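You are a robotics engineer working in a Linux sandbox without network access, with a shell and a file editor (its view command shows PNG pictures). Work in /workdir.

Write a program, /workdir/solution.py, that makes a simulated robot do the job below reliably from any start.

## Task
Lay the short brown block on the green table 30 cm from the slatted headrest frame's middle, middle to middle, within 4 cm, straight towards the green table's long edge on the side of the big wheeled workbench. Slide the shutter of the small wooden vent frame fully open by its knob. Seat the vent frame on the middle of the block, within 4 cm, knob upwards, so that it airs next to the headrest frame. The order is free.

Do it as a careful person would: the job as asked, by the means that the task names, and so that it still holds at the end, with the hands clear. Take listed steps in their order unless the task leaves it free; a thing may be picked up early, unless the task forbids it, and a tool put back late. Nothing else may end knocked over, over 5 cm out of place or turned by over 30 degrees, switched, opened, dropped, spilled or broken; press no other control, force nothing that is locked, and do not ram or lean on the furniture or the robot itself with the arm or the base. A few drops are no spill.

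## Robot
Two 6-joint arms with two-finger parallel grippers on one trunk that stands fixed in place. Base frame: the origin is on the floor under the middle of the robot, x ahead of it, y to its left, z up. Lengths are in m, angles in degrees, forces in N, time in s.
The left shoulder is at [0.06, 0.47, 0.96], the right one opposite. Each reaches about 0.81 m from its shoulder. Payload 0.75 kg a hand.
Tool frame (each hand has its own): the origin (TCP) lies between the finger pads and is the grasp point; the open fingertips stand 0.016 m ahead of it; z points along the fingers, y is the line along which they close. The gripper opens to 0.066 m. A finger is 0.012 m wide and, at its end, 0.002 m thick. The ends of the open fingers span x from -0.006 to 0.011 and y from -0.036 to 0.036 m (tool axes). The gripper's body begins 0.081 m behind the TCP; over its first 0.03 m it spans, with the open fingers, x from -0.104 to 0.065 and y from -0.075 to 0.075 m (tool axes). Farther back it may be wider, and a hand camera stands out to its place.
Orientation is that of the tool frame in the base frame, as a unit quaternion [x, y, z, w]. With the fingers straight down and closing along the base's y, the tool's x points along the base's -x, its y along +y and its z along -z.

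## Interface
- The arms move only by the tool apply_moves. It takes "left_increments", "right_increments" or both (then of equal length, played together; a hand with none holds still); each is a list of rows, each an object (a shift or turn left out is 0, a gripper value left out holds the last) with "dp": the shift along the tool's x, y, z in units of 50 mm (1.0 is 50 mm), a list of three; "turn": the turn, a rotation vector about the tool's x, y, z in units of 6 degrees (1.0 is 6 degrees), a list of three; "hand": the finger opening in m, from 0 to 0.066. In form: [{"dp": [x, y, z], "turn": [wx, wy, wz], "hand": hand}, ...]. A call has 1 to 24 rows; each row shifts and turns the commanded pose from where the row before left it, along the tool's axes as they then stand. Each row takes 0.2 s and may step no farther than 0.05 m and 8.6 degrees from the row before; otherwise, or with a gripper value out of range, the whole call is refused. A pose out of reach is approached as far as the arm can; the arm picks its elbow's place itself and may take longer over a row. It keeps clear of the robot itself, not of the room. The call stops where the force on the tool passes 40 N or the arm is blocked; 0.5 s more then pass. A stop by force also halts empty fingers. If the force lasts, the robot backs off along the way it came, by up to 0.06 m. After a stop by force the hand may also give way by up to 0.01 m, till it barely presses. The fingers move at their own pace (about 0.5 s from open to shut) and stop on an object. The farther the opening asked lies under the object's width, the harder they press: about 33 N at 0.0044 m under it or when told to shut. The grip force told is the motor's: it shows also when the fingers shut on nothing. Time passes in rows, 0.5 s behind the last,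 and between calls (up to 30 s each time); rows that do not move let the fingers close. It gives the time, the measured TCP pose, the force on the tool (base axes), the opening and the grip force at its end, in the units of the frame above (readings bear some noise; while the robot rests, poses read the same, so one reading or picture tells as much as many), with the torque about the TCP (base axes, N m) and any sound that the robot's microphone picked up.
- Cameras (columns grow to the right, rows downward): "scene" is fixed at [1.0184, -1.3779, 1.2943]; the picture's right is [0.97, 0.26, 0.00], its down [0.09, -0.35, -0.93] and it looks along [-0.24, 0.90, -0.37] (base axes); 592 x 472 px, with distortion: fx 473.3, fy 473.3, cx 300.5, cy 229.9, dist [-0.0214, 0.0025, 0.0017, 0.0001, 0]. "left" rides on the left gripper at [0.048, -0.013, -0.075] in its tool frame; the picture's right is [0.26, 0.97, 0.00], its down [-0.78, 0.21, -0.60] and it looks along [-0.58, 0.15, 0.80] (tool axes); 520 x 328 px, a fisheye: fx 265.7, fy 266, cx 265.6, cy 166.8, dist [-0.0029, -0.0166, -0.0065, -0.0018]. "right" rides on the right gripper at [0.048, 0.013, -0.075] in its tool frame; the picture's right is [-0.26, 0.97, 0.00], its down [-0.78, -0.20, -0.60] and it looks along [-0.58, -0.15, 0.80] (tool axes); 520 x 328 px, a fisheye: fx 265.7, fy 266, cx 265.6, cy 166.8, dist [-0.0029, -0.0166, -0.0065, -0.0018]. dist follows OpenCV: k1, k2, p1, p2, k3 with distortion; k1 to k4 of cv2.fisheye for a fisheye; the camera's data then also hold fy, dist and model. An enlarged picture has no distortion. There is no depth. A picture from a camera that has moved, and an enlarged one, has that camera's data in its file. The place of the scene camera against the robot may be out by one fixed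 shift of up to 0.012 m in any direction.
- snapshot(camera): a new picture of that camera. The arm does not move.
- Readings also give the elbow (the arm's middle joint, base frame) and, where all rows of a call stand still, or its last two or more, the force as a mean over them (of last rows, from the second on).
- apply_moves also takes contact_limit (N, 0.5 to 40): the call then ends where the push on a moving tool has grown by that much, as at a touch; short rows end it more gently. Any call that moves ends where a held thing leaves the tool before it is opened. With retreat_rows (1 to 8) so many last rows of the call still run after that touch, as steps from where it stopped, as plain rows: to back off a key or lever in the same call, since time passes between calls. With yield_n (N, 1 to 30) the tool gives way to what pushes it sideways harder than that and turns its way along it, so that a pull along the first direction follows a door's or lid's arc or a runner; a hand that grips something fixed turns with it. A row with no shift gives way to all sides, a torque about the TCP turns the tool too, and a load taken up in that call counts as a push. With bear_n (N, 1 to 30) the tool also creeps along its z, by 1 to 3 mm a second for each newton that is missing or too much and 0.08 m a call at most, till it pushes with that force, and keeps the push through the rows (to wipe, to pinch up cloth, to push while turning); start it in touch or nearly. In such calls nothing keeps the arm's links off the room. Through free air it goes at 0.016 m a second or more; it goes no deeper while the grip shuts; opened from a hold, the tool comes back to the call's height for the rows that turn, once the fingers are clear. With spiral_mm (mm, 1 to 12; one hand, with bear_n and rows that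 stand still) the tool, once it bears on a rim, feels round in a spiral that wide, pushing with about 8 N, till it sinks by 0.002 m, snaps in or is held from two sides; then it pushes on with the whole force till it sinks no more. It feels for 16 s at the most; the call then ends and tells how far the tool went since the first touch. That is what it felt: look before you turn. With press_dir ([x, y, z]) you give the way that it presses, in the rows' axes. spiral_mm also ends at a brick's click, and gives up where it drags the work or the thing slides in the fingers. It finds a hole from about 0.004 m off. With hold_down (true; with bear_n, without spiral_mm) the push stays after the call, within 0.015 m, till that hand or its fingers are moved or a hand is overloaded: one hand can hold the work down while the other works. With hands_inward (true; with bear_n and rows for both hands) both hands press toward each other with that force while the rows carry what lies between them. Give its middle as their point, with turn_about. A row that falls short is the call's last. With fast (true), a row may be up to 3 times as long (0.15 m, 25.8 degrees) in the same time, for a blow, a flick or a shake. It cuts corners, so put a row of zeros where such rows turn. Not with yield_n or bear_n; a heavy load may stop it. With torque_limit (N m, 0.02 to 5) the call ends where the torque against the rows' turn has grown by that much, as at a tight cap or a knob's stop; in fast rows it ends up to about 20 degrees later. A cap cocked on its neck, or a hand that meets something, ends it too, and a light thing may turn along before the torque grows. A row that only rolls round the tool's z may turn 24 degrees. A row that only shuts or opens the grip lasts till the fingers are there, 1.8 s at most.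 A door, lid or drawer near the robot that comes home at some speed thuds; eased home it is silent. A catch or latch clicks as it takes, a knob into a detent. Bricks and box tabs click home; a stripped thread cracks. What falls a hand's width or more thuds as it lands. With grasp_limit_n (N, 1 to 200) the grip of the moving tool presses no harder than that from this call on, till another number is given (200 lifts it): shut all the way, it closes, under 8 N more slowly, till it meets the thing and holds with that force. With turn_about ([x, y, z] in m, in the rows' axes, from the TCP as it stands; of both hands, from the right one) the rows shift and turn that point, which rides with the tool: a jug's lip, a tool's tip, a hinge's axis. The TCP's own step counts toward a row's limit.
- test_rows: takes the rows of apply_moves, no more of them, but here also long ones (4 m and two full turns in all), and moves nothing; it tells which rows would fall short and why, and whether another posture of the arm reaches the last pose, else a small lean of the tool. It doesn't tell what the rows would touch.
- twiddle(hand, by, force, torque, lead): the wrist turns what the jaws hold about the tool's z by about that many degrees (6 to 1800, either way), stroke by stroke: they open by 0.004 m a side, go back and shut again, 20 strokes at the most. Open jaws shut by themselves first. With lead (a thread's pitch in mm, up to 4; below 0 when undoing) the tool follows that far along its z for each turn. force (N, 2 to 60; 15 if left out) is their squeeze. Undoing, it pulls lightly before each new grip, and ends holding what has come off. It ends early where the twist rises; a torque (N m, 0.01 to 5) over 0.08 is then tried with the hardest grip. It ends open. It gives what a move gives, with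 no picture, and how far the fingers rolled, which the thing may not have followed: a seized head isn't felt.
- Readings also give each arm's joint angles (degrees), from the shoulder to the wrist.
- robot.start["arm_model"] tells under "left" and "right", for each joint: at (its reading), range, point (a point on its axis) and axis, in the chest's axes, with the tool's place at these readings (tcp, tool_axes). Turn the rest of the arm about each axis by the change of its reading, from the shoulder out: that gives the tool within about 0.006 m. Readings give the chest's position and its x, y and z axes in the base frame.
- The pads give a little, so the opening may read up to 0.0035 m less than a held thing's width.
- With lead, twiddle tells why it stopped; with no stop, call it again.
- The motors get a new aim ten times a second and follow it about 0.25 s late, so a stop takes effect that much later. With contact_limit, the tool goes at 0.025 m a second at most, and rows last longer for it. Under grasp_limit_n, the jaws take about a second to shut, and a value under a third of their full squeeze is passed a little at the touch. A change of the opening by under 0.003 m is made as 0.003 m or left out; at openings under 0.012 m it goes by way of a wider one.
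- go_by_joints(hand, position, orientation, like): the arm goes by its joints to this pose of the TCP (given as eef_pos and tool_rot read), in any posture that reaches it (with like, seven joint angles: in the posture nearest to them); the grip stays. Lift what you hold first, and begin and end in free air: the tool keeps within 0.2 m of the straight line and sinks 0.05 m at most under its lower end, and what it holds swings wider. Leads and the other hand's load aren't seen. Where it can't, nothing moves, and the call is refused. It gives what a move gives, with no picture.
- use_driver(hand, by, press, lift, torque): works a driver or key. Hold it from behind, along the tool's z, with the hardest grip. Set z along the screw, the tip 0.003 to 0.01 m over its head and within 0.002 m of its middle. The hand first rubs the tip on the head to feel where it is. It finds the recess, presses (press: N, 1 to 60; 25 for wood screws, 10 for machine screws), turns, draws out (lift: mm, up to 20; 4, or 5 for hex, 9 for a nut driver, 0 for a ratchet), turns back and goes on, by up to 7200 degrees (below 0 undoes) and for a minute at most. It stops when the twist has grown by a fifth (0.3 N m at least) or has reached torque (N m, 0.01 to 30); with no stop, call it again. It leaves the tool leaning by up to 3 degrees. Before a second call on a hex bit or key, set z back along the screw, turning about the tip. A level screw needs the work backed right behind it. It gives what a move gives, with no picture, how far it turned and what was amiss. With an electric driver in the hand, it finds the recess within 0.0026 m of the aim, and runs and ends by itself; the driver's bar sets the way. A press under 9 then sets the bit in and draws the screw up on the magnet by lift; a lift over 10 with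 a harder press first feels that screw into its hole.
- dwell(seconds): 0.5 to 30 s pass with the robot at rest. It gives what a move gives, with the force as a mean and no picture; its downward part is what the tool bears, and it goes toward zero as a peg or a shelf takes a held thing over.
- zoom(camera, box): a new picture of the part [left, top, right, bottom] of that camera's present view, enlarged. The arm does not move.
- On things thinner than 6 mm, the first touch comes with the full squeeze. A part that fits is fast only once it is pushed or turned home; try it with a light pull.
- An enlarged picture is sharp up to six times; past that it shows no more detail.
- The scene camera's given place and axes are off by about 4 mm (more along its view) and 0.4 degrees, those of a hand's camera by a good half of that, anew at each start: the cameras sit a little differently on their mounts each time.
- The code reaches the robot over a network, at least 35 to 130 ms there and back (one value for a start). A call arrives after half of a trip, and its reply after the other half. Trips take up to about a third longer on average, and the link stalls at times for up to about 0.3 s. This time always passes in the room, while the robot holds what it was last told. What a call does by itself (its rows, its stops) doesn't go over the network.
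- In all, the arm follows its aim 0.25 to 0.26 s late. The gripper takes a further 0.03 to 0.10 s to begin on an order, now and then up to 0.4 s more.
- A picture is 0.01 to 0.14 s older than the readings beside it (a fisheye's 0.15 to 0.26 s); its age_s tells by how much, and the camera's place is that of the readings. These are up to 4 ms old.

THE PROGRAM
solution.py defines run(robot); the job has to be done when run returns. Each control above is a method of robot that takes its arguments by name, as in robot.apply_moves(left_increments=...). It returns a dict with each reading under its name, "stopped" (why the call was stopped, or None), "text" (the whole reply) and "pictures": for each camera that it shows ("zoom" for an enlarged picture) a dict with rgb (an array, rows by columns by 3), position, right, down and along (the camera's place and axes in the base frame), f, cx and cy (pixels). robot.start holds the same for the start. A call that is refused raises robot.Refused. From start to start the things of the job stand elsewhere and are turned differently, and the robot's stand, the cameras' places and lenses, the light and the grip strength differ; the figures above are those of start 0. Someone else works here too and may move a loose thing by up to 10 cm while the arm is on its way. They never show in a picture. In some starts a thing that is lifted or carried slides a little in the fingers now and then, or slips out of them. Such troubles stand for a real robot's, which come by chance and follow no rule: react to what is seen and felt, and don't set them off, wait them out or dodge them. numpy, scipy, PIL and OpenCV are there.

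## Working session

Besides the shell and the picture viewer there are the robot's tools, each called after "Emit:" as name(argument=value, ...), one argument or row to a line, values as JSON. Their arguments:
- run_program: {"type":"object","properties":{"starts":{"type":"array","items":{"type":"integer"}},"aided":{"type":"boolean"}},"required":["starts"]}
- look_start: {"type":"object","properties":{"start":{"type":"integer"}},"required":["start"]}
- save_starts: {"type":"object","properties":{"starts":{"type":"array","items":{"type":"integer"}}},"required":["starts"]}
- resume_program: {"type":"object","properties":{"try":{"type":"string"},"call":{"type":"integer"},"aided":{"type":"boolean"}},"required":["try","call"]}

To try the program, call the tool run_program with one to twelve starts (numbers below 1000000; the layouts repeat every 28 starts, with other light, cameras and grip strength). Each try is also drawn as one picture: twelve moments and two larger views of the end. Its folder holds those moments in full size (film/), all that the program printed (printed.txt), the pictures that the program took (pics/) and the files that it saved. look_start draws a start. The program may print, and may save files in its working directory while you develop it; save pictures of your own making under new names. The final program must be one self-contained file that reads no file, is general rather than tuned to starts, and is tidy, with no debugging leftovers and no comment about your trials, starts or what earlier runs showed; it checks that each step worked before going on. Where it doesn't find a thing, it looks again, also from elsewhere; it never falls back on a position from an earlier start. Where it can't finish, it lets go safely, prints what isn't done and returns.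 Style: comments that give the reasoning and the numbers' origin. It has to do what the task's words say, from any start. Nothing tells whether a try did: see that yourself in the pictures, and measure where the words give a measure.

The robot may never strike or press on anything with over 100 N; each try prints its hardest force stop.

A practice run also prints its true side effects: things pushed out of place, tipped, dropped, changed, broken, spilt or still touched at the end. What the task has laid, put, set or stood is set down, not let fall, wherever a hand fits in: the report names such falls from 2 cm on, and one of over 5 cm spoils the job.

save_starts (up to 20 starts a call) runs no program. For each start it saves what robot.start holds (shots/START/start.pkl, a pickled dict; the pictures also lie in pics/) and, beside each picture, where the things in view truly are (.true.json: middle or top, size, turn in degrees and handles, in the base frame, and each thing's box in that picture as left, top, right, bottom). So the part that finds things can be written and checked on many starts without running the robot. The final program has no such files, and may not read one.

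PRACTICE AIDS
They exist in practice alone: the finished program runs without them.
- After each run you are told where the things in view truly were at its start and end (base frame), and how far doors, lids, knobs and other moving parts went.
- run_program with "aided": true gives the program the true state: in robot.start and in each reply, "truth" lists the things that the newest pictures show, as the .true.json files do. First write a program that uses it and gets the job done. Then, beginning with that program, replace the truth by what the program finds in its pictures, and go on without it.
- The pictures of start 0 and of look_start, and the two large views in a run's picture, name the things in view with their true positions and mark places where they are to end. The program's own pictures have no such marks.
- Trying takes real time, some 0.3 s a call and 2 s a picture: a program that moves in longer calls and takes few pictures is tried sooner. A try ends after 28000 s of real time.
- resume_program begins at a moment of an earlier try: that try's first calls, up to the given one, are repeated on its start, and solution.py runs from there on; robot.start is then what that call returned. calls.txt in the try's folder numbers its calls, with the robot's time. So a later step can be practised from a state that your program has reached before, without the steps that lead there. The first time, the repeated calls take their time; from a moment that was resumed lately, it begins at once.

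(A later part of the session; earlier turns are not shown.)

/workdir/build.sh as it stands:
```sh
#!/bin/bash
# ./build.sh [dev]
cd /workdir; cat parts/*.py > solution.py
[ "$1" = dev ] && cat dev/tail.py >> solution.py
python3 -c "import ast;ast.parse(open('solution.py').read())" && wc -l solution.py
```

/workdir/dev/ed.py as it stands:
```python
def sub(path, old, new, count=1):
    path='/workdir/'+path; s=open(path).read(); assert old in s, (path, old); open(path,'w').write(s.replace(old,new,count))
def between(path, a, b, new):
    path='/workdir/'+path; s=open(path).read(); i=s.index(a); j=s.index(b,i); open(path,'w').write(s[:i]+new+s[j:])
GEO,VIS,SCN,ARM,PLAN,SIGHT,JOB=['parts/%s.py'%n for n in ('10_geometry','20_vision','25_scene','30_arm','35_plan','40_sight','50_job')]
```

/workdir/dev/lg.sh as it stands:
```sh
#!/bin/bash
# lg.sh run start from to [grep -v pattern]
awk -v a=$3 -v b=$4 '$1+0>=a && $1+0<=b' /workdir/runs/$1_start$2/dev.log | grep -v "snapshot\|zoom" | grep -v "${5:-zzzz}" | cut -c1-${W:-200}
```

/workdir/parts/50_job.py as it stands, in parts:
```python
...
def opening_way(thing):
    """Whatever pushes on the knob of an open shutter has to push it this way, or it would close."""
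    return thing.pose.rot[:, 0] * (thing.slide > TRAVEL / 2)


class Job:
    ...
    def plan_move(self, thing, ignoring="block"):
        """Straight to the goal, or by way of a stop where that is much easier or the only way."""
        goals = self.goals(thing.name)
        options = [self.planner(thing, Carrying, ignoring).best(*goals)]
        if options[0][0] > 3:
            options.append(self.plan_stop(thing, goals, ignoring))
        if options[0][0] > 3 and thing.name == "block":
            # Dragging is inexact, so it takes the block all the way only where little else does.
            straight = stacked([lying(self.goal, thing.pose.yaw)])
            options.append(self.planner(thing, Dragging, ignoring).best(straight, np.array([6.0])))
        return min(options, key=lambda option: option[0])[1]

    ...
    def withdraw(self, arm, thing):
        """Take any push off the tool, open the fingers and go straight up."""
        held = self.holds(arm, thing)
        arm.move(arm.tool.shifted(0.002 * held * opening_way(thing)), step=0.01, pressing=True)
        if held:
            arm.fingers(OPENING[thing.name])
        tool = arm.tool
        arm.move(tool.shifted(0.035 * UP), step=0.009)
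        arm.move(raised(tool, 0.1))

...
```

Emit:
run_program(
  starts=[7,8,9,10,11,12,13,14,16,17,18,23],
  aided=true,
)

```text
start 7: the program ran to its end; ended at 181 s after 139 calls; force stops 0; side effects: none; picture: runs/015_start7/film.png
truly, at the start (base frame, m): seasoned sample middle [0.495, -0.065, 0.712], turned -176.0 degrees; green steel table top [0.874, -0.225, 0.7], turned -180.0 degrees; second vent shutter middle [0.475, 0.181, 0.719], slid to 0.0 (shut 0.0, open 0.115); sliding vent middle [0.417, 0.181, 0.714], turned -180.0 degrees; cabin headrest middle [0.538, -0.294, 0.722], turned -180.0 degrees
truly, at the end (base frame, m): seasoned sample middle [0.538, -0.002, 0.712], turned -146.0 degrees; green steel table top [0.874, -0.225, 0.7], turned -180.0 degrees; second vent shutter middle [0.493, -0.036, 0.744], slid to 0.1148 (shut 0.0, open 0.115); sliding vent middle [0.54, -0.005, 0.739], turned -147.0 degrees
truly, parts that move: second vent shutter slides from 0 (shut) to 115 (open) mm: 0 at the start, 0 to 115 on the way, 114.8 at the end
goal [0.544  0.0024 0.7   ] table -0.1 boards -1.0
33 Carrying the block with the right hand.
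48 Trouble: the block is not where it was seen.
57 Carrying the block with the right hand.
98 Opening the shutter with the left hand.
134 Carrying the vent with the left hand.
179 The job is done.
calls 139 cpu 31

start 8: the program ran to its end; ended at 137 s after 104 calls; force stops 0; side effects: none; picture: runs/015_start8/film.png
truly, at the start (base frame, m): seasoned sample middle [0.52, -0.236, 0.712], turned -30.0 degrees; green steel table top [0.874, -0.225, 0.7], turned 180.0 degrees; second vent shutter middle [0.448, -0.053, 0.719], slid to 0.0 (shut 0.0, open 0.115); sliding vent middle [0.426, 0.001, 0.714], turned 112.0 degrees; cabin headrest middle [0.465, -0.6, 0.722], turned 180.0 degrees
truly, at the end (base frame, m): seasoned sample middle [0.483, -0.308, 0.712], turned -36.0 degrees; green steel table top [0.874, -0.225, 0.7], turned 180.0 degrees; second vent shutter middle [0.458, -0.262, 0.744], slid to 0.1149 (shut 0.0, open 0.115); sliding vent middle [0.494, -0.305, 0.739], turned 130.0 degrees
truly, parts that move: second vent shutter slides from 0 (shut) to 115 (open) mm: 0 at the start, 0 to 115 on the way, 114.9 at the end
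goal [ 0.4659 -0.2863  0.7   ] table -0.0 boards 0.0
29 Carrying the block with the right hand.
38 Trouble: the block is not where it was seen.
46 Opening the shutter with the right hand.
83 Carrying the vent with the right hand.
136 The job is done.
calls 104 cpu 19

start 9: the program ran to its end; ended at 153 s after 120 calls; force stops 0; side effects: none; picture: runs/015_start9/film.png
truly, at the start (base frame, m): seasoned sample middle [0.618, -0.172, 0.712], turned 4.0 degrees; second vent shutter middle [0.439, 0.056, 0.719], slid to 0.0 (shut 0.0, open 0.115); sliding vent middle [0.382, 0.066, 0.714], turned 171.0 degrees; cabin headrest middle [0.492, -0.466, 0.722], turned -180.0 degrees
truly, at the end (base frame, m): seasoned sample middle [0.498, -0.166, 0.712], turned -10.0 degrees; green steel table top [0.874, -0.225, 0.7], turned -180.0 degrees; second vent shutter middle [0.451, -0.159, 0.744], slid to 0.1134 (shut 0.0, open 0.115); sliding vent middle [0.505, -0.17, 0.739], turned 169.0 degrees
truly, parts that move: second vent shutter slides from 0 (shut) to 115 (open) mm: 0 at the start, 0 to 115 on the way, 113.4 at the end
goal [ 0.4878 -0.1589  0.7   ] table -0.0 boards 0.0
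27 Carrying the block with the right hand.
68 Opening the shutter with the left hand.
106 Carrying the vent with the right hand.
152 The job is done.
calls 120 cpu 20

start 10: the program ran to its end; ended at 232 s after 180 calls; force stops 0; side effects: none; picture: runs/015_start10/film.png
truly, at the start (base frame, m): seasoned sample middle [0.651, -0.165, 0.712], turned 117.0 degrees; green steel table top [0.924, -0.275, 0.7], turned 180.0 degrees; second vent shutter middle [0.508, 0.095, 0.719], slid to 0.0 (shut 0.0, open 0.115); sliding vent middle [0.45, 0.095, 0.714], turned 180.0 degrees; cabin headrest middle [0.507, -0.394, 0.722], turned 180.0 degrees
truly, at the end (base frame, m): seasoned sample middle [0.508, -0.096, 0.712], turned -177.0 degrees; green steel table top [0.924, -0.275, 0.7], turned 180.0 degrees; second vent shutter middle [0.46, -0.102, 0.744], slid to 0.115 (shut 0.0, open 0.115); sliding vent middle [0.517, -0.099, 0.739], turned -177.0 degrees
truly, parts that move: second vent shutter slides from 0 (shut) to 115 (open) mm: 0 at the start, 0 to 115 on the way, 115 at the end
goal [ 0.4884 -0.0997  0.7   ] table 0.2 boards 1.5
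27 Dragging the block with the right hand.
38 Trouble: the block is not where it was seen.
46 Dragging the block with the right hand.
78 Carrying the block with the right hand.
120 Opening the shutter with the left hand.
156 Carrying the vent with the right hand.
200 Opening the shutter with the right hand.
231 The job is done.
calls 180 cpu 29

start 11: the program ran to its end; ended at 175 s after 146 calls; force stops 0; side effects: none; picture: runs/015_start11/film.png
truly, at the start (base frame, m): seasoned sample middle [0.551, -0.108, 0.712], turned -10.0 degrees; green steel table top [0.874, -0.225, 0.7], turned 180.0 degrees; second vent shutter middle [0.465, 0.162, 0.719], slid to 0.0 (shut 0.0, open 0.115); sliding vent middle [0.407, 0.17, 0.714], turned 172.0 degrees; cabin headrest middle [0.469, -0.405, 0.722], turned 180.0 degrees
truly, at the end (base frame, m): seasoned sample middle [0.473, -0.11, 0.712], turned 5.0 degrees; green steel table top [0.874, -0.225, 0.7], turned 180.0 degrees; second vent shutter middle [0.423, -0.111, 0.744], slid to 0.1137 (shut 0.0, open 0.115); sliding vent middle [0.478, -0.107, 0.739], turned -176.0 degrees
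truly, parts that move: second vent shutter slides from 0 (shut) to 115 (open) mm: 0 at the start, 0 to 115 on the way, 113.7 at the end
goal [ 0.4745 -0.1172  0.7   ] table -0.3 boards 0.0
26 Carrying the block with the right hand.
60 Opening the shutter with the left hand.
96 Carrying the vent with the left hand.
134 Carrying the vent with the right hand.
174 The job is done.
calls 146 cpu 20

start 12: the program ran to its end; ended at 174 s after 144 calls; force stops 0; side effects: none; picture: runs/015_start12/film.png
truly, at the start (base frame, m): seasoned sample middle [0.624, -0.155, 0.712], turned 172.0 degrees; green steel table top [0.874, -0.225, 0.7], turned 180.0 degrees; second vent shutter middle [0.431, 0.139, 0.719], slid to 0.0 (shut 0.0, open 0.115); sliding vent middle [0.378, 0.162, 0.714], turned 157.0 degrees; cabin headrest middle [0.526, -0.394, 0.722], turned 180.0 degrees
truly, at the end (base frame, m): seasoned sample middle [0.531, -0.093, 0.712], turned -172.0 degrees; green steel table top [0.874, -0.225, 0.7], turned 180.0 degrees; second vent shutter middle [0.488, -0.098, 0.744], slid to 0.115 (shut 0.0, open 0.115); sliding vent middle [0.544, -0.09, 0.739], turned -172.0 degrees
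truly, parts that move: second vent shutter slides from 0 (shut) to 115 (open) mm: 0 at the start, 0 to 115 on the way, 115 at the end
goal [ 0.5322 -0.1051  0.7   ] table -0.1 boards 2.0
25 Carrying the block with the right hand.
61 Opening the shutter with the left hand.
95 Carrying the vent with the left hand.
132 Carrying the vent with the right hand.
173 The job is done.
calls 144 cpu 20

start 13: the program ran to its end; ended at 164 s after 128 calls; force stops 0; side effects: none; picture: runs/015_start13/film.png
truly, at the start (base frame, m): seasoned sample middle [0.561, -0.148, 0.712], turned 70.0 degrees; green steel table top [0.874, -0.225, 0.7], turned 180.0 degrees; second vent shutter middle [0.432, 0.061, 0.719], slid to 0.0 (shut 0.0, open 0.115); sliding vent middle [0.382, 0.091, 0.714], turned 150.0 degrees; cabin headrest middle [0.467, -0.489, 0.722], turned 180.0 degrees
truly, at the end (base frame, m): seasoned sample middle [0.468, -0.19, 0.712], turned 118.0 degrees; green steel table top [0.874, -0.225, 0.7], turned 180.0 degrees; second vent shutter middle [0.436, -0.15, 0.744], slid to 0.115 (shut 0.0, open 0.115); sliding vent middle [0.474, -0.193, 0.739], turned 132.0 degrees
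truly, parts that move: second vent shutter slides from 0 (shut) to 115 (open) mm: 0 at the start, 0 to 115 on the way, 115 at the end
goal [ 0.4596 -0.1888  0.7   ] table 0.4 boards 1.0
26 Carrying the block with the right hand.
34 Trouble: the block is not where it was seen.
42 Carrying the block with the right hand.
80 Opening the shutter with the left hand.
116 Carrying the vent with the right hand.
163 The job is done.
calls 128 cpu 20

start 14: the program ran to its end; ended at 208 s after 166 calls; force stops 0; side effects: none; picture: runs/015_start14/film.png
truly, at the start (base frame, m): seasoned sample middle [0.544, -0.009, 0.712], turned -9.0 degrees; green steel table top [0.874, -0.225, 0.7], turned 180.0 degrees; second vent shutter middle [0.556, 0.196, 0.719], slid to 0.0 (shut 0.0, open 0.115); sliding vent middle [0.503, 0.173, 0.714], turned -157.0 degrees; cabin headrest middle [0.517, -0.4, 0.722], turned 180.0 degrees
truly, at the end (base frame, m): seasoned sample middle [0.512, -0.095, 0.712], turned 25.0 degrees; green steel table top [0.874, -0.225, 0.7], turned 180.0 degrees; second vent shutter middle [0.464, -0.105, 0.744], slid to 0.1142 (shut 0.0, open 0.115); sliding vent middle [0.519, -0.095, 0.739], turned -170.0 degrees
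truly, parts that move: second vent shutter slides from 0 (shut) to 115 (open) mm: 0 at the start, 0 to 115 on the way, 114.2 at the end
goal [ 0.5112 -0.0974  0.7   ] table -0.3 boards 0.5
25 Dragging the block with the right hand.
56 Carrying the block with the right hand.
92 Opening the shutter with the left hand.
127 Carrying the vent with the left hand.
168 Carrying the vent with the right hand.
207 The job is done.
calls 166 cpu 24

start 16: the program ran to its end; ended at 190 s after 149 calls; force stops 0; side effects: none; picture: runs/015_start16/film.png
truly, at the start (base frame, m): seasoned sample middle [0.624, -0.174, 0.712], turned 141.0 degrees; green steel table top [0.874, -0.225, 0.7], turned 180.0 degrees; second vent shutter middle [0.46, 0.044, 0.719], slid to 0.0 (shut 0.0, open 0.115); sliding vent middle [0.41, 0.073, 0.714], turned 150.0 degrees; cabin headrest middle [0.521, -0.51, 0.722], turned 180.0 degrees
truly, at the end (base frame, m): seasoned sample middle [0.523, -0.211, 0.712], turned 155.0 degrees; green steel table top [0.874, -0.225, 0.7], turned 180.0 degrees; second vent shutter middle [0.475, -0.18, 0.744], slid to 0.115 (shut 0.0, open 0.115); sliding vent middle [0.526, -0.205, 0.739], turned 154.0 degrees
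truly, parts that move: second vent shutter slides from 0 (shut) to 115 (open) mm: 0 at the start, 0 to 115 on the way, 115 at the end
goal [ 0.5236 -0.2252  0.7   ] table -0.0 boards 0.0
27 Dragging the block with the right hand.
39 Trouble: the block is not where it was seen.
47 Dragging the block with the right hand.
76 Carrying the block with the right hand.
109 Opening the shutter with the left hand.
145 Carrying the vent with the right hand.
188 The job is done.
calls 149 cpu 31

start 17: the program ran to its end; ended at 139 s after 117 calls; force stops 0; side effects: none; picture: runs/015_start17/film.png
truly, at the start (base frame, m): seasoned sample middle [0.528, -0.085, 0.712], turned 33.0 degrees; green steel table top [0.874, -0.175, 0.7], turned 180.0 degrees; second vent shutter middle [0.443, 0.163, 0.719], slid to 0.0 (shut 0.0, open 0.115); sliding vent middle [0.392, 0.191, 0.714], turned 151.0 degrees; cabin headrest middle [0.397, -0.349, 0.722], turned 180.0 degrees
truly, at the end (base frame, m): seasoned sample middle [0.398, -0.05, 0.712], turned 3.0 degrees; green steel table top [0.874, -0.175, 0.7], turned 180.0 degrees; second vent shutter middle [0.346, -0.054, 0.744], slid to 0.1148 (shut 0.0, open 0.115); sliding vent middle [0.403, -0.05, 0.739], turned -176.0 degrees
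truly, parts that move: second vent shutter slides from 0 (shut) to 115 (open) mm: 0 at the start, 0 to 115 on the way, 114.8 at the end
goal [ 0.4037 -0.0476  0.7   ] table -0.1 boards 0.5
24 Carrying the block with the right hand.
62 Opening the shutter with the left hand.
96 Carrying the vent with the left hand.
138 The job is done.
calls 117 cpu 17

start 18: the program ran to its end; ended at 206 s after 165 calls; force stops 0; side effects: none; picture: runs/015_start18/film.png
truly, at the start (base frame, m): seasoned sample middle [0.588, -0.035, 0.712], turned -85.0 degrees; green steel table top [0.874, -0.225, 0.7], turned -180.0 degrees; second vent shutter middle [0.458, 0.226, 0.719], slid to 0.0 (shut 0.0, open 0.115); sliding vent middle [0.4, 0.226, 0.714], turned -180.0 degrees; cabin headrest middle [0.465, -0.323, 0.722], turned -180.0 degrees
truly, at the end (base frame, m): seasoned sample middle [0.462, -0.024, 0.712], turned -143.0 degrees; green steel table top [0.874, -0.225, 0.7], turned -180.0 degrees; second vent shutter middle [0.417, -0.044, 0.744], slid to 0.115 (shut 0.0, open 0.115); sliding vent middle [0.47, -0.023, 0.739], turned -158.0 degrees
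truly, parts that move: second vent shutter slides from 0 (shut) to 115 (open) mm: 0 at the start, 0 to 115 on the way, 115 at the end
goal [ 0.451  -0.0235  0.7   ] table 0.0 boards 2.0
26 Dragging the block with the right hand.
56 Carrying the block with the right hand.
94 Opening the shutter with the left hand.
129 Opening the shutter with the left hand.
162 Carrying the vent with the left hand.
206 The job is done.
calls 165 cpu 21

start 23: the program ran to its end; ended at 179 s after 144 calls; force stops 0; side effects: none; picture: runs/015_start23/film.png
truly, at the start (base frame, m): seasoned sample middle [0.528, -0.039, 0.712], turned 52.0 degrees; green steel table top [0.924, -0.225, 0.7], turned 180.0 degrees; second vent shutter middle [0.567, 0.176, 0.719], slid to 0.0 (shut 0.0, open 0.115); sliding vent middle [0.509, 0.179, 0.714], turned 178.0 degrees; cabin headrest middle [0.552, -0.426, 0.722], turned 180.0 degrees
truly, at the end (base frame, m): seasoned sample middle [0.549, -0.122, 0.712], turned 8.0 degrees; green steel table top [0.924, -0.225, 0.7], turned 180.0 degrees; second vent shutter middle [0.499, -0.13, 0.744], slid to 0.114 (shut 0.0, open 0.115); sliding vent middle [0.554, -0.122, 0.739], turned -171.0 degrees
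truly, parts that move: second vent shutter slides from 0 (shut) to 115 (open) mm: 0 at the start, 0 to 115 on the way, 114 at the end
goal [ 0.5479 -0.1127  0.7   ] table 0.1 boards 0.0
26 Carrying the block with the right hand.
64 Opening the shutter with the left hand.
100 Carrying the vent with the left hand.
139 Carrying the vent with the right hand.
178 The job is done.
calls 144 cpu 23
```

```bash
cd /workdir; grep -h "scene_fit vent\|PRINT" runs/015_start10/dev.log | cut -c1-170 | tail -9;  W=170 dev/lg.sh 015 10 165 200 "near " | grep "held\|rows" | tail -24; echo;  W=170 dev/lg.sh 015 18 104 130 "near "; grep -h unconv runs/015_*/dev.log | cut -c1-120
```

```text
  77.6 PRINT Carrying the block with the right hand.
 119.7 scene_fit vent vent [0.4194 0.0942 0.6965] yaw -179.7 tilt 0.1 slide -0.0007 sup 1.00 shown 0.94 TRUE [0.45, 0.095, 0.714] yaw 180.0 tilt 0 0.0
 119.7 PRINT Opening the shutter with the left hand.
 156.5 scene_fit vent vent [0.4068 0.0887 0.6966] yaw 179.5 tilt 0.1 slide 0.1159 sup 0.99 shown 0.91 TRUE [0.438, 0.089, 0.714] yaw 179.0 tilt 0 0.1147
 156.5 PRINT Carrying the vent with the right hand.
 199.7 scene_fit vent vent [ 0.501  -0.1024  0.7236] yaw -177.6 tilt 0.0 slide 0.1115 sup 1.00 shown 0.59 TRUE [0.525, -0.099, 0.739] yaw -178.0 tilt 0 0.1134
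 199.7 PRINT Opening the shutter with the right hand.
 230.9 scene_fit vent vent [ 0.493  -0.103   0.7237] yaw -177.1 tilt 0.1 slide 0.1165 sup 1.00 shown 0.56 TRUE [0.517, -0.099, 0.739] yaw -177.0 tilt 0 0.115
 230.9 PRINT The job is done.
 167.2    #122 r 2 rows [0.3843, 0.0859, 0.772] F [-11.8, -18.9, 4.7] gap 0.066  
 168.8    #124 r 3 rows [0.3846, 0.0867, 0.7721] F [-5.7, -8.2, 4.4] gap 0.0501  
 170.7    #125 r 6 rows [0.3831, 0.0851, 0.7401] F [-8.7, -16.2, 7.0] gap 0.0501  
 172.0    #126 r 3 rows [0.3833, 0.0855, 0.7403] F [-10.9, -19.6, 5.3] gap 0.0209  
 173.2    #127 r 3 rows [0.3737, 0.0813, 0.7403] F [13.5, 19.8, -11.0] gap 0.0209  
 173.2 held  [ -4.4 -49.5  52.2] -> vent [0.3961 0.0846 0.6999] yaw 179.4 tilt 0.2 slide 0.1145 sup 0.99 shown 0.91 TRUE [0.428, 0.086, 0.714] yaw 179.0 tilt 0 0.115
 174.6    #129 r 3 rows [0.3732, 0.083, 0.7473] F [0.7, 0.1, -12.3] gap 0.0209  
 175.6    #130 r 2 rows [0.376, 0.0861, 0.757] F [2.9, 6.3, -11.8] gap 0.0209  
 178.5    #132 r 11 rows [0.4159, 0.0178, 0.7832] F [13.8, 19.6, -10.7] gap 0.0209  
 178.5 held  [ -4.6 -49.5  52.2] -> vent [0.4404 0.0212 0.743 ] yaw -179.2 tilt 0.6 slide 0.1145 sup 0.99 shown 0.91 TRUE [0.471, 0.023, 0.757] yaw -180.0 tilt 0 0.115
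 181.3    #135 r 9 rows [0.4456, -0.0507, 0.785] F [13.8, 15.1, -11.4] gap 0.0209  
 181.3 held  [ -4.6 -49.2  52.3] -> vent [ 0.4716 -0.0483  0.7441] yaw -178.4 tilt 0.5 slide 0.1145 sup 0.99 shown 0.91 TRUE [0.502, -0.047, 0.759] yaw -179.0 tilt 0 0.11
 183.6    #138 r 7 rows [0.4701, -0.1021, 0.7847] F [14.3, 11.9, -12.0] gap 0.0209  
 183.6 held  [ -4.6 -49.5  51.8] -> vent [ 0.4968 -0.1007  0.7427] yaw -177.1 tilt 0.3 slide 0.1145 sup 0.99 shown 0.91 TRUE [0.526, -0.099, 0.757] yaw -178.0 tilt 0 0.11
 185.3    #141 r 4 rows [0.4763, -0.0999, 0.7852] F [-11.8, -7.7, 3.8] gap 0.0209  
 186.8    #142 r 4 rows [0.4713, -0.1025, 0.7699] F [-0.3, -1.2, 2.4] gap 0.0209  
 187.8    #143 r 2 rows [0.4695, -0.1023, 0.7673] F [2.6, 1.0, 4.3] gap 0.0209  
 188.8    #144 r 2 rows [0.4695, -0.1023, 0.7665] F [2.2, 1.2, 4.6] gap 0.0209  
 189.8    #145 r 2 rows [0.4701, -0.1019, 0.7663] F [8.0, 3.8, 7.0] gap 0.0209  
 190.8    #146 r 2 rows [0.4704, -0.102, 0.7662] F [11.1, 7.7, -5.1] gap 0.0209  
 193.1    #147 r 3 rows [0.47, -0.1009, 0.7668] F [-3.2, -1.6, 0.7] gap 0.0499  
 194.9    #148 r 5 rows [0.4703, -0.1022, 0.7932] F [2.1, 2.6, -10.9] gap 0.0499  
 196.7    #149 r 6 rows [0.4505, -0.1316, 0.8686] F [12.9, 10.2, -6.5] gap 0.0499  
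 199.7    #150 r 12 rows [0.3491, -0.4615, 1.1854] F [3.2, 0.9, -6.0] gap 0.0659  

 105.0    #79 l 6 rows [0.4598, 0.2295, 0.7402] F [-13.2, 6.2, 6.0] gap 0.0501  
 106.4    #80 l 3 rows [0.4603, 0.229, 0.7403] F [-9.6, 6.5, 5.0] gap 0.0209  
 107.4    #81 l 2 rows [0.4611, 0.2287, 0.7404] F [-14.9, 8.4, 9.4] gap 0.0209  
 108.4    #82 l 2 rows [0.4619, 0.2282, 0.7401] F [-12.0, 7.4, 12.9] gap 0.0209  
 109.4    #83 l 2 rows [0.4629, 0.2278, 0.7402] F [-15.8, 9.0, 16.7] gap 0.0209  
 110.4    #84 l 2 rows [0.4637, 0.2273, 0.7393] F [-17.0, 8.0, 20.2] gap 0.0209  
 111.4    #85 l 2 rows [0.4647, 0.2269, 0.7392] F [-16.6, 9.1, 23.7] gap 0.0209  
 115.4    #86 l 17 rows [0.3527, 0.2274, 0.7394] F [9.6, -3.5, 15.1] gap 0.0211  
 116.4    #87 l 2 rows [0.3493, 0.2278, 0.7394] F [15.4, -3.6, 11.5] gap 0.0211  
 117.4    #88 l 2 rows [0.3435, 0.2266, 0.7396] F [16.4, -5.0, 12.1] gap 0.0211  
 118.4    #89 l 2 rows [0.3362, 0.2255, 0.7399] F [15.8, -5.7, 12.2] gap 0.0211  
 119.8    #90 l 4 rows [0.3371, 0.2252, 0.7398] F [3.0, -3.4, -3.9] gap 0.0211  
 121.3    #91 l 3 rows [0.3385, 0.224, 0.7407] F [-0.1, -0.5, -4.9] gap 0.0501  
 123.1    #92 l 6 rows [0.339, 0.2249, 0.7726] F [2.4, -2.6, -8.0] gap 0.0501  
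 124.7    #93 l 5 rows [0.3329, 0.2247, 0.8396] F [0.2, 0.5, -9.4] gap 0.0501  
 129.1    #94 l 19 rows [0.3493, 0.4688, 1.179] F [0.6, -2.3, -9.7] gap 0.066  
 129.1 scene_fit headrest headrest [ 0.4519 -0.3234  0.7004] yaw -0.0 tilt 0.6 slide 0.0000 sup 1.00 shown 1.00 TRUE [0.465, -0.323, 0.722] yaw -180.0 tilt 0 
 129.1 scene_fit vent vent [0.3807 0.226  0.7028] yaw 178.7 tilt 0.3 slide 0.1114 sup 0.97 shown 1.00 TRUE [0.391, 0.223, 0.714] yaw 179.0 tilt 0 0.1134
 129.1 scene_fit block block [ 0.4559 -0.0204  0.7033] yaw 37.1 tilt 0.2 slide 0.0000 sup 1.00 shown 1.00 TRUE [0.462, -0.024, 0.712] yaw -143.0 tilt 0 
 129.1 PRINT Opening the shutter with the left hand.
 129.1 PLAN l tilt 0 at [51. -0. 41.] yaw 180 via 0 dyaw 0 to [0.3621 0.2265 0.7   ] q [[-41.0, 29.0, 118.0, -3.0, 33.0, -39.0], [-43.0, 28.0, 121.0, -3.0, 32.0, -41.0]]
 184.5   unconvincing vent [0.4231 0.0864 0.7381] yaw -168.8 tilt 0.6 slide 0.1146 sup 0.64 shown 0.35
 187.3   unconvincing vent [0.4456 0.0155 0.7364] yaw -161.5 tilt 0.5 slide 0.1146 sup 0.60 shown 0.46
 189.3   unconvincing vent [ 0.4599 -0.0172  0.7389] yaw -158.0 tilt 0.3 slide 0.1146 sup 0.66 shown 0.49
```

```bash
cd /workdir; grep -l unconv runs/015_*/dev.log; grep -B2 -A1 unconv runs/015_start18/dev.log | cut -c1-170; ls runs/015_start18/pics | tail -30
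```

```text
runs/015_start18/dev.log
 184.5    #144 l 9 rows [0.3801, 0.0761, 0.7833] F [-13.0, 11.4, 2.4] gap 0.0209  
 184.5    #145 snapshot {'camera': 'left'}
 184.5   unconvincing vent [0.4231 0.0864 0.7381] yaw -168.8 tilt 0.6 slide 0.1146 sup 0.64 shown 0.35
 184.5 held same [-39.4 -49.8  28.3] -> vent [0.423  0.0863 0.7382] yaw -168.8 tilt 0.4 slide 0.1145 sup 0.98 shown 1.00 TRUE [0.432, 0.083, 0.752] yaw -169.0 tilt 0 0.11
--
 187.3    #147 l 9 rows [0.4029, -0.0008, 0.7812] F [-13.4, 15.1, 2.0] gap 0.0209  
 187.3    #148 snapshot {'camera': 'left'}
 187.3   unconvincing vent [0.4456 0.0155 0.7364] yaw -161.5 tilt 0.5 slide 0.1146 sup 0.60 shown 0.46
 187.3 held same [-39.4 -49.8  28.3] -> vent [0.4456 0.0156 0.7366] yaw -161.5 tilt 0.4 slide 0.1145 sup 0.98 shown 1.00 TRUE [0.453, 0.012, 0.75] yaw -162.0 tilt 0 0.115
--
 189.3    #150 l 5 rows [0.4173, -0.0365, 0.7832] F [-18.6, 21.8, 2.4] gap 0.0209  
 189.3    #151 snapshot {'camera': 'left'}
 189.3   unconvincing vent [ 0.4599 -0.0172  0.7389] yaw -158.0 tilt 0.3 slide 0.1146 sup 0.66 shown 0.49
 189.3 held same [-39.4 -49.8  28.3] -> vent [ 0.4599 -0.0172  0.7392] yaw -158.0 tilt 0.3 slide 0.1145 sup 0.98 shown 1.00 TRUE [0.467, -0.021, 0.751] yaw -158.0 tilt 0 
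153_left.json
153_left.png
155_left.json
155_left.png
161_left.json
161_left.png
163_zoom.json
163_zoom.png
165_left.json
165_left.png
167_zoom.json
167_zoom.png
169_left.json
169_left.png
171_zoom.json
171_zoom.png
173_left.json
173_left.png
174_zoom.json
174_zoom.png
176_left.json
176_left.png
177_zoom.json
177_zoom.png
190_zoom.json
190_zoom.png
191_zoom.json
191_zoom.png
192_zoom.json
192_zoom.png
```

```bash
cd /workdir; python3 -c "
import cv2,numpy as np
ims=[cv2.imread(f'runs/015_start18/pics/{k}_left.png') for k in (165,169,173,176)]
cv2.imwrite('view/a.png',np.vstack([np.hstack(ims[:2]),np.hstack(ims[2:])]))"
```

```text
(no output)
```

View /workdir/view/a.png

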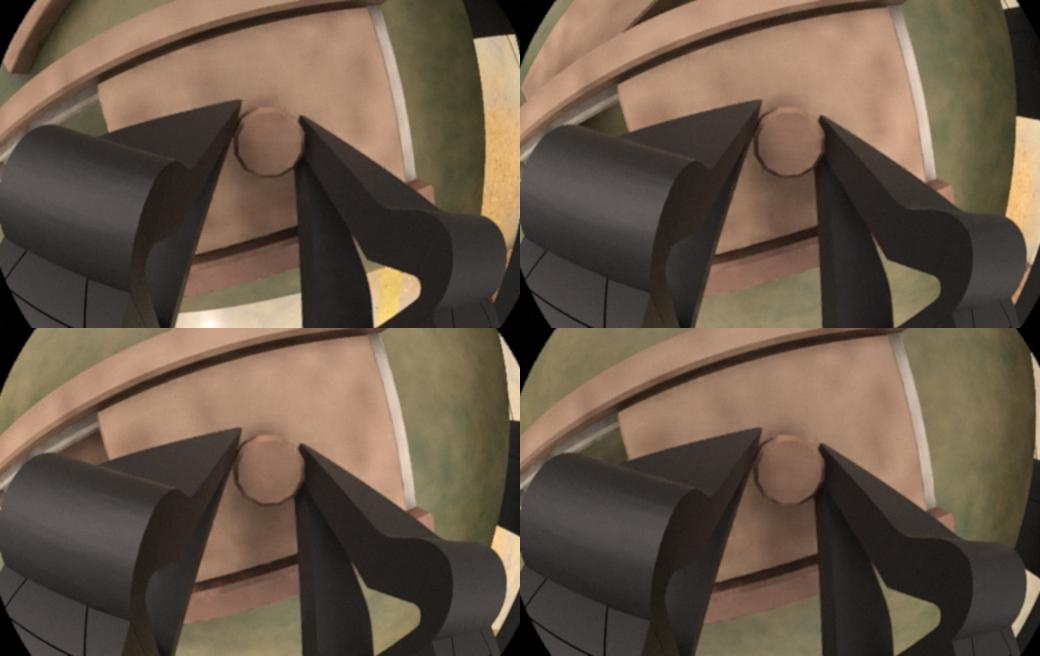

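```bash
cd /workdir; python3 - <<'E'
import sys; sys.path.insert(0,'dev')
from ed import *
sub(JOB,"0.002 * held * opening_way(thing)","0.004 * held * opening_way(thing)")
sub(JOB,"np.array([6.0])","np.array([10.0])")
E
cd dev; python3 t5.py 20 21 2; cd ..; ./build.sh dev
```

```text
20 5.1s rel -15 [] 
     DRAG block l tilt 24 x -39 yaw 65 via 0 dyaw 0 d 0.20 q2 [52. 62.]
     carry block r tilt 30 x 35 yaw 180 via 0 dyaw -45 d 0.07 q2 [62. 65.]
     open vent l tilt 0 x -60 yaw 180 via 0 dyaw 0 d 0.13 q2 [41. 29.]
     carry vent l tilt 30 x 57 yaw 90 via 0 dyaw 27 d 0.27 q2 [29. 57.]
21 3.4s rel 0 [] 
     DRAG block r tilt 37 x 0 yaw -92 via 0 dyaw 0 d 0.15 q2 [63. 53.]
     carry block l tilt 30 x -1 yaw 180 via 0 dyaw 15 d 0.06 q2 [59. 59.]
     open vent l tilt 0 x -61 yaw 180 via 0 dyaw 0 d 0.13 q2 [49. 34.]
     carry vent l tilt 12 x 55 yaw 180 via 0 dyaw -37 d 0.21 q2 [32. 52.]
2 4.1s rel -30 [] 
     DRAG block l tilt 31 x -0 yaw 74 via 0 dyaw 0 d 0.10 q2 [59. 48.]
     carry block l tilt 36 x 0 yaw 0 via 0 dyaw 30 d 0.12 q2 [60. 64.]
     open vent r tilt 12 x -60 yaw 180 via 0 dyaw 0 d 0.13 q2 [48. 34.]
     carry vent r tilt 30 x 57 yaw 180 via 0 dyaw -14 d 0.24 q2 [34. 61.]
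1489 solution.py
```

Emit:
run_program(
  starts=[24,25,26,48,47,30,43,28,33,49,29,31],
  aided=true,
)

```text
start 24: the program ran to its end; ended at 142 s after 114 calls; force stops 0; side effects: none; picture: runs/016_start24/film.png
truly, at the start (base frame, m): seasoned sample middle [0.516, -0.067, 0.712], turned 169.0 degrees; green steel table top [0.874, -0.225, 0.7], turned 180.0 degrees; second vent shutter middle [0.436, 0.144, 0.719], slid to 0.0 (shut 0.0, open 0.115); sliding vent middle [0.386, 0.115, 0.714], turned -150.0 degrees; cabin headrest middle [0.512, -0.448, 0.722], turned 180.0 degrees
truly, at the end (base frame, m): seasoned sample middle [0.515, -0.144, 0.712], turned -175.0 degrees; green steel table top [0.874, -0.225, 0.7], turned 180.0 degrees; second vent shutter middle [0.469, -0.147, 0.744], slid to 0.1138 (shut 0.0, open 0.115); sliding vent middle [0.524, -0.142, 0.739], turned -175.0 degrees
truly, parts that move: second vent shutter slides from 0 (shut) to 115 (open) mm: 0 at the start, 0 to 115 on the way, 113.8 at the end
goal [ 0.5092 -0.1399  0.7   ] table 0.3 boards 2.0
27 Carrying the block with the right hand.
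62 Opening the shutter with the left hand.
97 Carrying the vent with the right hand.
142 The job is done.
calls 114 cpu 16

start 25: the program ran to its end; ended at 166 s after 133 calls; force stops 0; side effects: none; picture: runs/016_start25/film.png
truly, at the start (base frame, m): seasoned sample middle [0.549, -0.266, 0.712], turned -24.0 degrees; green steel table top [0.874, -0.225, 0.7], turned 180.0 degrees; second vent shutter middle [0.477, 0.017, 0.719], slid to 0.0 (shut 0.0, open 0.115); sliding vent middle [0.43, -0.016, 0.714], turned -145.0 degrees; cabin headrest middle [0.443, -0.555, 0.722], turned 180.0 degrees
truly, at the end (base frame, m): seasoned sample middle [0.443, -0.253, 0.712], turned 10.0 degrees; green steel table top [0.874, -0.225, 0.7], turned 180.0 degrees; second vent shutter middle [0.392, -0.263, 0.744], slid to 0.1141 (shut 0.0, open 0.115); sliding vent middle [0.448, -0.254, 0.739], turned -170.0 degrees
truly, parts that move: second vent shutter slides from 0 (shut) to 115 (open) mm: 0 at the start, 0 to 115 on the way, 114.1 at the end
goal [ 0.4309 -0.2617  0.7   ] table 0.2 boards 0.0
29 Carrying the block with the right hand.
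47 Trouble: the block slipped out of the fingers.
54 Carrying the block with the right hand.
88 Opening the shutter with the right hand.
128 Carrying the vent with the right hand.
166 The job is done.
calls 133 cpu 22

start 26: the program ran to its end; ended at 212 s after 166 calls; force stops 0; side effects: none; picture: runs/016_start26/film.png
truly, at the start (base frame, m): seasoned sample middle [0.572, -0.288, 0.712], turned 4.0 degrees; green steel table top [0.874, -0.225, 0.7], turned 180.0 degrees; second vent shutter middle [0.421, 0.017, 0.719], slid to 0.0 (shut 0.0, open 0.115); sliding vent middle [0.397, 0.07, 0.714], turned 115.0 degrees; cabin headrest middle [0.463, -0.517, 0.722], turned 180.0 degrees
truly, at the end (base frame, m): seasoned sample middle [0.47, -0.21, 0.712], turned -26.0 degrees; green steel table top [0.874, -0.225, 0.7], turned 180.0 degrees; second vent shutter middle [0.436, -0.173, 0.744], slid to 0.115 (shut 0.0, open 0.115); sliding vent middle [0.478, -0.211, 0.739], turned 138.0 degrees
truly, parts that move: second vent shutter slides from 0 (shut) to 115 (open) mm: 0 at the start, 0 to 115 on the way, 115 at the end
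goal [ 0.4741 -0.2254  0.7   ] table 0.1 boards 2.0
29 Carrying the block with the right hand.
68 Opening the shutter with the left hand.
76 Trouble: the vent is not where it was seen.
86 Opening the shutter with the left hand.
122 Carrying the vent with the left hand.
163 Carrying the vent with the right hand.
211 The job is done.
calls 166 cpu 27

start 48: the program ran to its end; ended at 187 s after 138 calls; force stops 0; side effects: none; picture: runs/016_start48/film.png
truly, at the start (base frame, m): seasoned sample middle [0.587, 0.147, 0.712], turned -93.0 degrees; green steel table top [0.874, -0.225, 0.7], turned 180.0 degrees; second vent shutter middle [0.458, 0.238, 0.719], slid to 0.0 (shut 0.0, open 0.115); sliding vent middle [0.4, 0.238, 0.714], turned 180.0 degrees; cabin headrest middle [0.555, -0.277, 0.722], turned 180.0 degrees
truly, at the end (base frame, m): seasoned sample middle [0.559, 0.024, 0.712], turned -140.0 degrees; green steel table top [0.874, -0.225, 0.7], turned 180.0 degrees; second vent shutter middle [0.524, -0.004, 0.744], slid to 0.115 (shut 0.0, open 0.115); sliding vent middle [0.575, 0.021, 0.739], turned -154.0 degrees
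truly, parts that move: second vent shutter slides from 0 (shut) to 115 (open) mm: 0 at the start, 0 to 115 on the way, 115 at the end
goal [0.5661 0.0302 0.7   ] table -0.0 boards 2.0
28 Dragging the block with the left hand.
61 Carrying the block with the right hand.
103 Opening the shutter with the left hand.
137 Carrying the vent with the left hand.
186 The job is done.
calls 138 cpu 22

start 47: the program ran to its end; ended at 146 s after 116 calls; force stops 0; side effects: none; picture: runs/016_start47/film.png
truly, at the start (base frame, m): seasoned sample middle [0.395, -0.491, 0.712], turned 139.0 degrees; green steel table top [0.494, -0.742, 0.7], turned 135.0 degrees; second vent shutter middle [0.42, -0.137, 0.719], slid to 0.0 (shut 0.0, open 0.115); sliding vent middle [0.367, -0.162, 0.714], turned -155.0 degrees
truly, at the end (base frame, m): seasoned sample middle [0.252, -0.517, 0.712], turned 154.0 degrees; green steel table top [0.494, -0.742, 0.7], turned 135.0 degrees; second vent shutter middle [0.209, -0.523, 0.744], slid to 0.115 (shut 0.0, open 0.115); sliding vent middle [0.266, -0.52, 0.739], turned -177.0 degrees
truly, parts that move: second vent shutter slides from 0 (shut) to 115 (open) mm: 0 at the start, 0 to 115 on the way, 115 at the end
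goal [ 0.247  -0.5135  0.7   ] table -45.6 boards -45.0
36 Carrying the block with the right hand.
68 Opening the shutter with the right hand.
104 Carrying the vent with the right hand.
146 The job is done.
calls 116 cpu 16

start 30: the program ran to its end; ended at 191 s after 140 calls; force stops 0; side effects: none; picture: runs/016_start30/film.png
truly, at the start (base frame, m): seasoned sample middle [0.622, 0.141, 0.712], turned -104.0 degrees; green steel table top [0.775, 0.424, 0.7], turned -90.0 degrees; second vent shutter middle [0.316, 0.008, 0.719], slid to 0.0 (shut 0.0, open 0.115); sliding vent middle [0.316, -0.05, 0.714], turned -90.0 degrees
truly, at the end (base frame, m): seasoned sample middle [0.556, 0.043, 0.712], turned -78.0 degrees; green steel table top [0.775, 0.424, 0.7], turned -90.0 degrees; second vent shutter middle [0.563, -0.007, 0.744], slid to 0.1123 (shut 0.0, open 0.115); sliding vent middle [0.568, 0.047, 0.739], turned -95.0 degrees
truly, parts that move: second vent shutter slides from 0 (shut) to 115 (open) mm: 0 at the start, 0 to 115 on the way, 112.3 at the end
goal [0.5508 0.0509 0.7   ] table 90.0 boards 91.0
32 Dragging the block with the left hand.
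61 Carrying the block with the left hand.
100 Opening the shutter with the right hand.
140 Carrying the vent with the left hand.
190 The job is done.
calls 140 cpu 25

start 43: the program ran to its end; ended at 216 s after 167 calls; force stops 0; side effects: none; picture: runs/016_start43/film.png
truly, at the start (base frame, m): seasoned sample middle [0.568, 0.134, 0.712], turned 133.0 degrees; green steel table top [0.625, 0.374, 0.7], turned -90.0 degrees; second vent shutter middle [0.262, -0.062, 0.719], slid to 0.0 (shut 0.0, open 0.115); sliding vent middle [0.308, -0.097, 0.714], turned -37.0 degrees
truly, at the end (base frame, m): seasoned sample middle [0.578, -0.079, 0.712], turned 61.0 degrees; green steel table top [0.625, 0.374, 0.7], turned -90.0 degrees; second vent shutter middle [0.561, -0.127, 0.744], slid to 0.1139 (shut 0.0, open 0.115); sliding vent middle [0.589, -0.078, 0.739], turned -120.0 degrees
truly, parts that move: second vent shutter slides from 0 (shut) to 115 (open) mm: 0 at the start, 0 to 115 on the way, 113.9 at the end
goal [ 0.5723 -0.0823  0.7   ] table 90.2 boards 91.0
30 Carrying the block with the left hand.
42 Trouble: the block is not where it was seen.
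50 Carrying the block with the left hand.
92 Carrying the block with the right hand.
135 Opening the shutter with the right hand.
169 Carrying the vent with the right hand.
215 The job is done.
calls 167 cpu 23

start 28: the program ran to its end; ended at 169 s after 129 calls; force stops 0; side effects: none; picture: runs/016_start28/film.png
truly, at the start (base frame, m): seasoned sample middle [0.603, -0.086, 0.712], turned -101.0 degrees; green steel table top [0.874, -0.225, 0.7], turned -180.0 degrees; second vent shutter middle [0.443, 0.121, 0.719], slid to 0.0 (shut 0.0, open 0.115); sliding vent middle [0.387, 0.137, 0.714], turned 164.0 degrees; cabin headrest middle [0.393, -0.456, 0.722], turned -180.0 degrees
truly, at the end (base frame, m): seasoned sample middle [0.394, -0.157, 0.712], turned -56.0 degrees; green steel table top [0.874, -0.225, 0.7], turned -180.0 degrees; second vent shutter middle [0.363, -0.104, 0.744], slid to 0.115 (shut 0.0, open 0.115); sliding vent middle [0.394, -0.152, 0.739], turned 123.0 degrees
truly, parts that move: second vent shutter slides from 0 (shut) to 115 (open) mm: 0 at the start, 0 to 115 on the way, 115 at the end
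goal [ 0.3851 -0.1609  0.7   ] table 0.0 boards 0.0
27 Carrying the block with the right hand.
72 Opening the shutter with the left hand.
79 Trouble: the vent is not where it was seen.
88 Opening the shutter with the left hand.
123 Carrying the vent with the right hand.
168 The job is done.
calls 129 cpu 25

start 33: the program ran to its end; ended at 190 s after 147 calls; force stops 0; side effects: none; picture: runs/016_start33/film.png
truly, at the start (base frame, m): seasoned sample middle [0.622, -0.147, 0.712], turned -13.0 degrees; green steel table top [0.874, -0.225, 0.7], turned 180.0 degrees; second vent shutter middle [0.466, 0.155, 0.719], slid to 0.0 (shut 0.0, open 0.115); sliding vent middle [0.422, 0.117, 0.714], turned -139.0 degrees; cabin headrest middle [0.452, -0.43, 0.722], turned 180.0 degrees
truly, at the end (base frame, m): seasoned sample middle [0.462, -0.125, 0.712], turned 24.0 degrees; green steel table top [0.874, -0.225, 0.7], turned 180.0 degrees; second vent shutter middle [0.425, -0.13, 0.744], slid to 0.1141 (shut 0.0, open 0.115); sliding vent middle [0.48, -0.121, 0.739], turned -171.0 degrees
truly, parts that move: second vent shutter slides from 0 (shut) to 115 (open) mm: 0 at the start, 0 to 115 on the way, 114.1 at the end
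goal [ 0.4575 -0.1386  0.7   ] table 0.2 boards 1.5
27 Carrying the block with the right hand.
37 Trouble: the block is not where it was seen.
45 Dragging the block with the right hand.
76 Carrying the block with the right hand.
113 Opening the shutter with the left hand.
148 Carrying the vent with the right hand.
189 The job is done.
calls 147 cpu 24

start 49: the program ran to its end; ended at 176 s after 137 calls; force stops 0; side effects: none; picture: runs/016_start49/film.png
truly, at the start (base frame, m): seasoned sample middle [0.61, -0.066, 0.712], turned 128.0 degrees; green steel table top [0.924, -0.225, 0.7], turned 180.0 degrees; second vent shutter middle [0.508, 0.223, 0.719], slid to 0.0 (shut 0.0, open 0.115); sliding vent middle [0.45, 0.223, 0.714], turned 180.0 degrees
truly, at the end (base frame, m): seasoned sample middle [0.515, 0.016, 0.712], turned 147.0 degrees; green steel table top [0.924, -0.225, 0.7], turned 180.0 degrees; second vent shutter middle [0.473, 0.047, 0.744], slid to 0.115 (shut 0.0, open 0.115); sliding vent middle [0.521, 0.016, 0.739], turned 147.0 degrees
truly, parts that move: second vent shutter slides from 0 (shut) to 115 (open) mm: 0 at the start, 0 to 115 on the way, 115 at the end
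goal [0.503  0.0149 0.7   ] table -0.2 boards 1.5
26 Dragging the block with the right hand.
58 Carrying the block with the left hand.
96 Opening the shutter with the left hand.
130 Carrying the vent with the left hand.
175 The job is done.
calls 137 cpu 19

start 29: the program ran to its end; ended at 207 s after 158 calls; force stops 0; side effects: none; picture: runs/016_start29/film.png
truly, at the start (base frame, m): seasoned sample middle [0.593, -0.101, 0.712], turned 117.0 degrees; green steel table top [0.874, -0.225, 0.7], turned 180.0 degrees; second vent shutter middle [0.467, 0.104, 0.719], slid to 0.0 (shut 0.0, open 0.115); sliding vent middle [0.41, 0.114, 0.714], turned 170.0 degrees; cabin headrest middle [0.487, -0.427, 0.722], turned 180.0 degrees
truly, at the end (base frame, m): seasoned sample middle [0.488, -0.129, 0.712], turned 146.0 degrees; green steel table top [0.874, -0.225, 0.7], turned 180.0 degrees; second vent shutter middle [0.456, -0.081, 0.744], slid to 0.1149 (shut 0.0, open 0.115); sliding vent middle [0.493, -0.124, 0.739], turned 131.0 degrees
truly, parts that move: second vent shutter slides from 0 (shut) to 115 (open) mm: 0 at the start, 0 to 115 on the way, 114.9 at the end
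goal [ 0.4887 -0.1322  0.7   ] table -0.2 boards 1.0
26 Dragging the block with the right hand.
57 Carrying the block with the right hand.
73 Trouble: the fingers landed on the block.
83 Carrying the block with the right hand.
122 Opening the shutter with the left hand.
159 Carrying the vent with the right hand.
206 The job is done.
calls 158 cpu 23

start 31: the program ran to its end; ended at 170 s after 137 calls; force stops 0; side effects: none; picture: runs/016_start31/film.png
truly, at the start (base frame, m): seasoned sample middle [0.627, -0.177, 0.712], turned -45.0 degrees; green steel table top [0.874, -0.225, 0.7], turned 180.0 degrees; second vent shutter middle [0.407, 0.102, 0.719], slid to 0.0 (shut 0.0, open 0.115); sliding vent middle [0.385, 0.048, 0.714], turned -112.0 degrees; cabin headrest middle [0.488, -0.516, 0.722], turned 180.0 degrees
truly, at the end (base frame, m): seasoned sample middle [0.492, -0.214, 0.712], turned -76.0 degrees; green steel table top [0.874, -0.225, 0.7], turned 180.0 degrees; second vent shutter middle [0.503, -0.27, 0.744], slid to 0.115 (shut 0.0, open 0.115); sliding vent middle [0.489, -0.215, 0.739], turned -77.0 degrees
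truly, parts that move: second vent shutter slides from 0 (shut) to 115 (open) mm: 0 at the start, 0 to 115 on the way, 115 at the end
goal [ 0.4879 -0.2127  0.7   ] table -0.2 boards 2.0
26 Dragging the block with the right hand.
56 Carrying the block with the right hand.
91 Opening the shutter with the left hand.
125 Carrying the vent with the right hand.
169 The job is done.
calls 137 cpu 21
```

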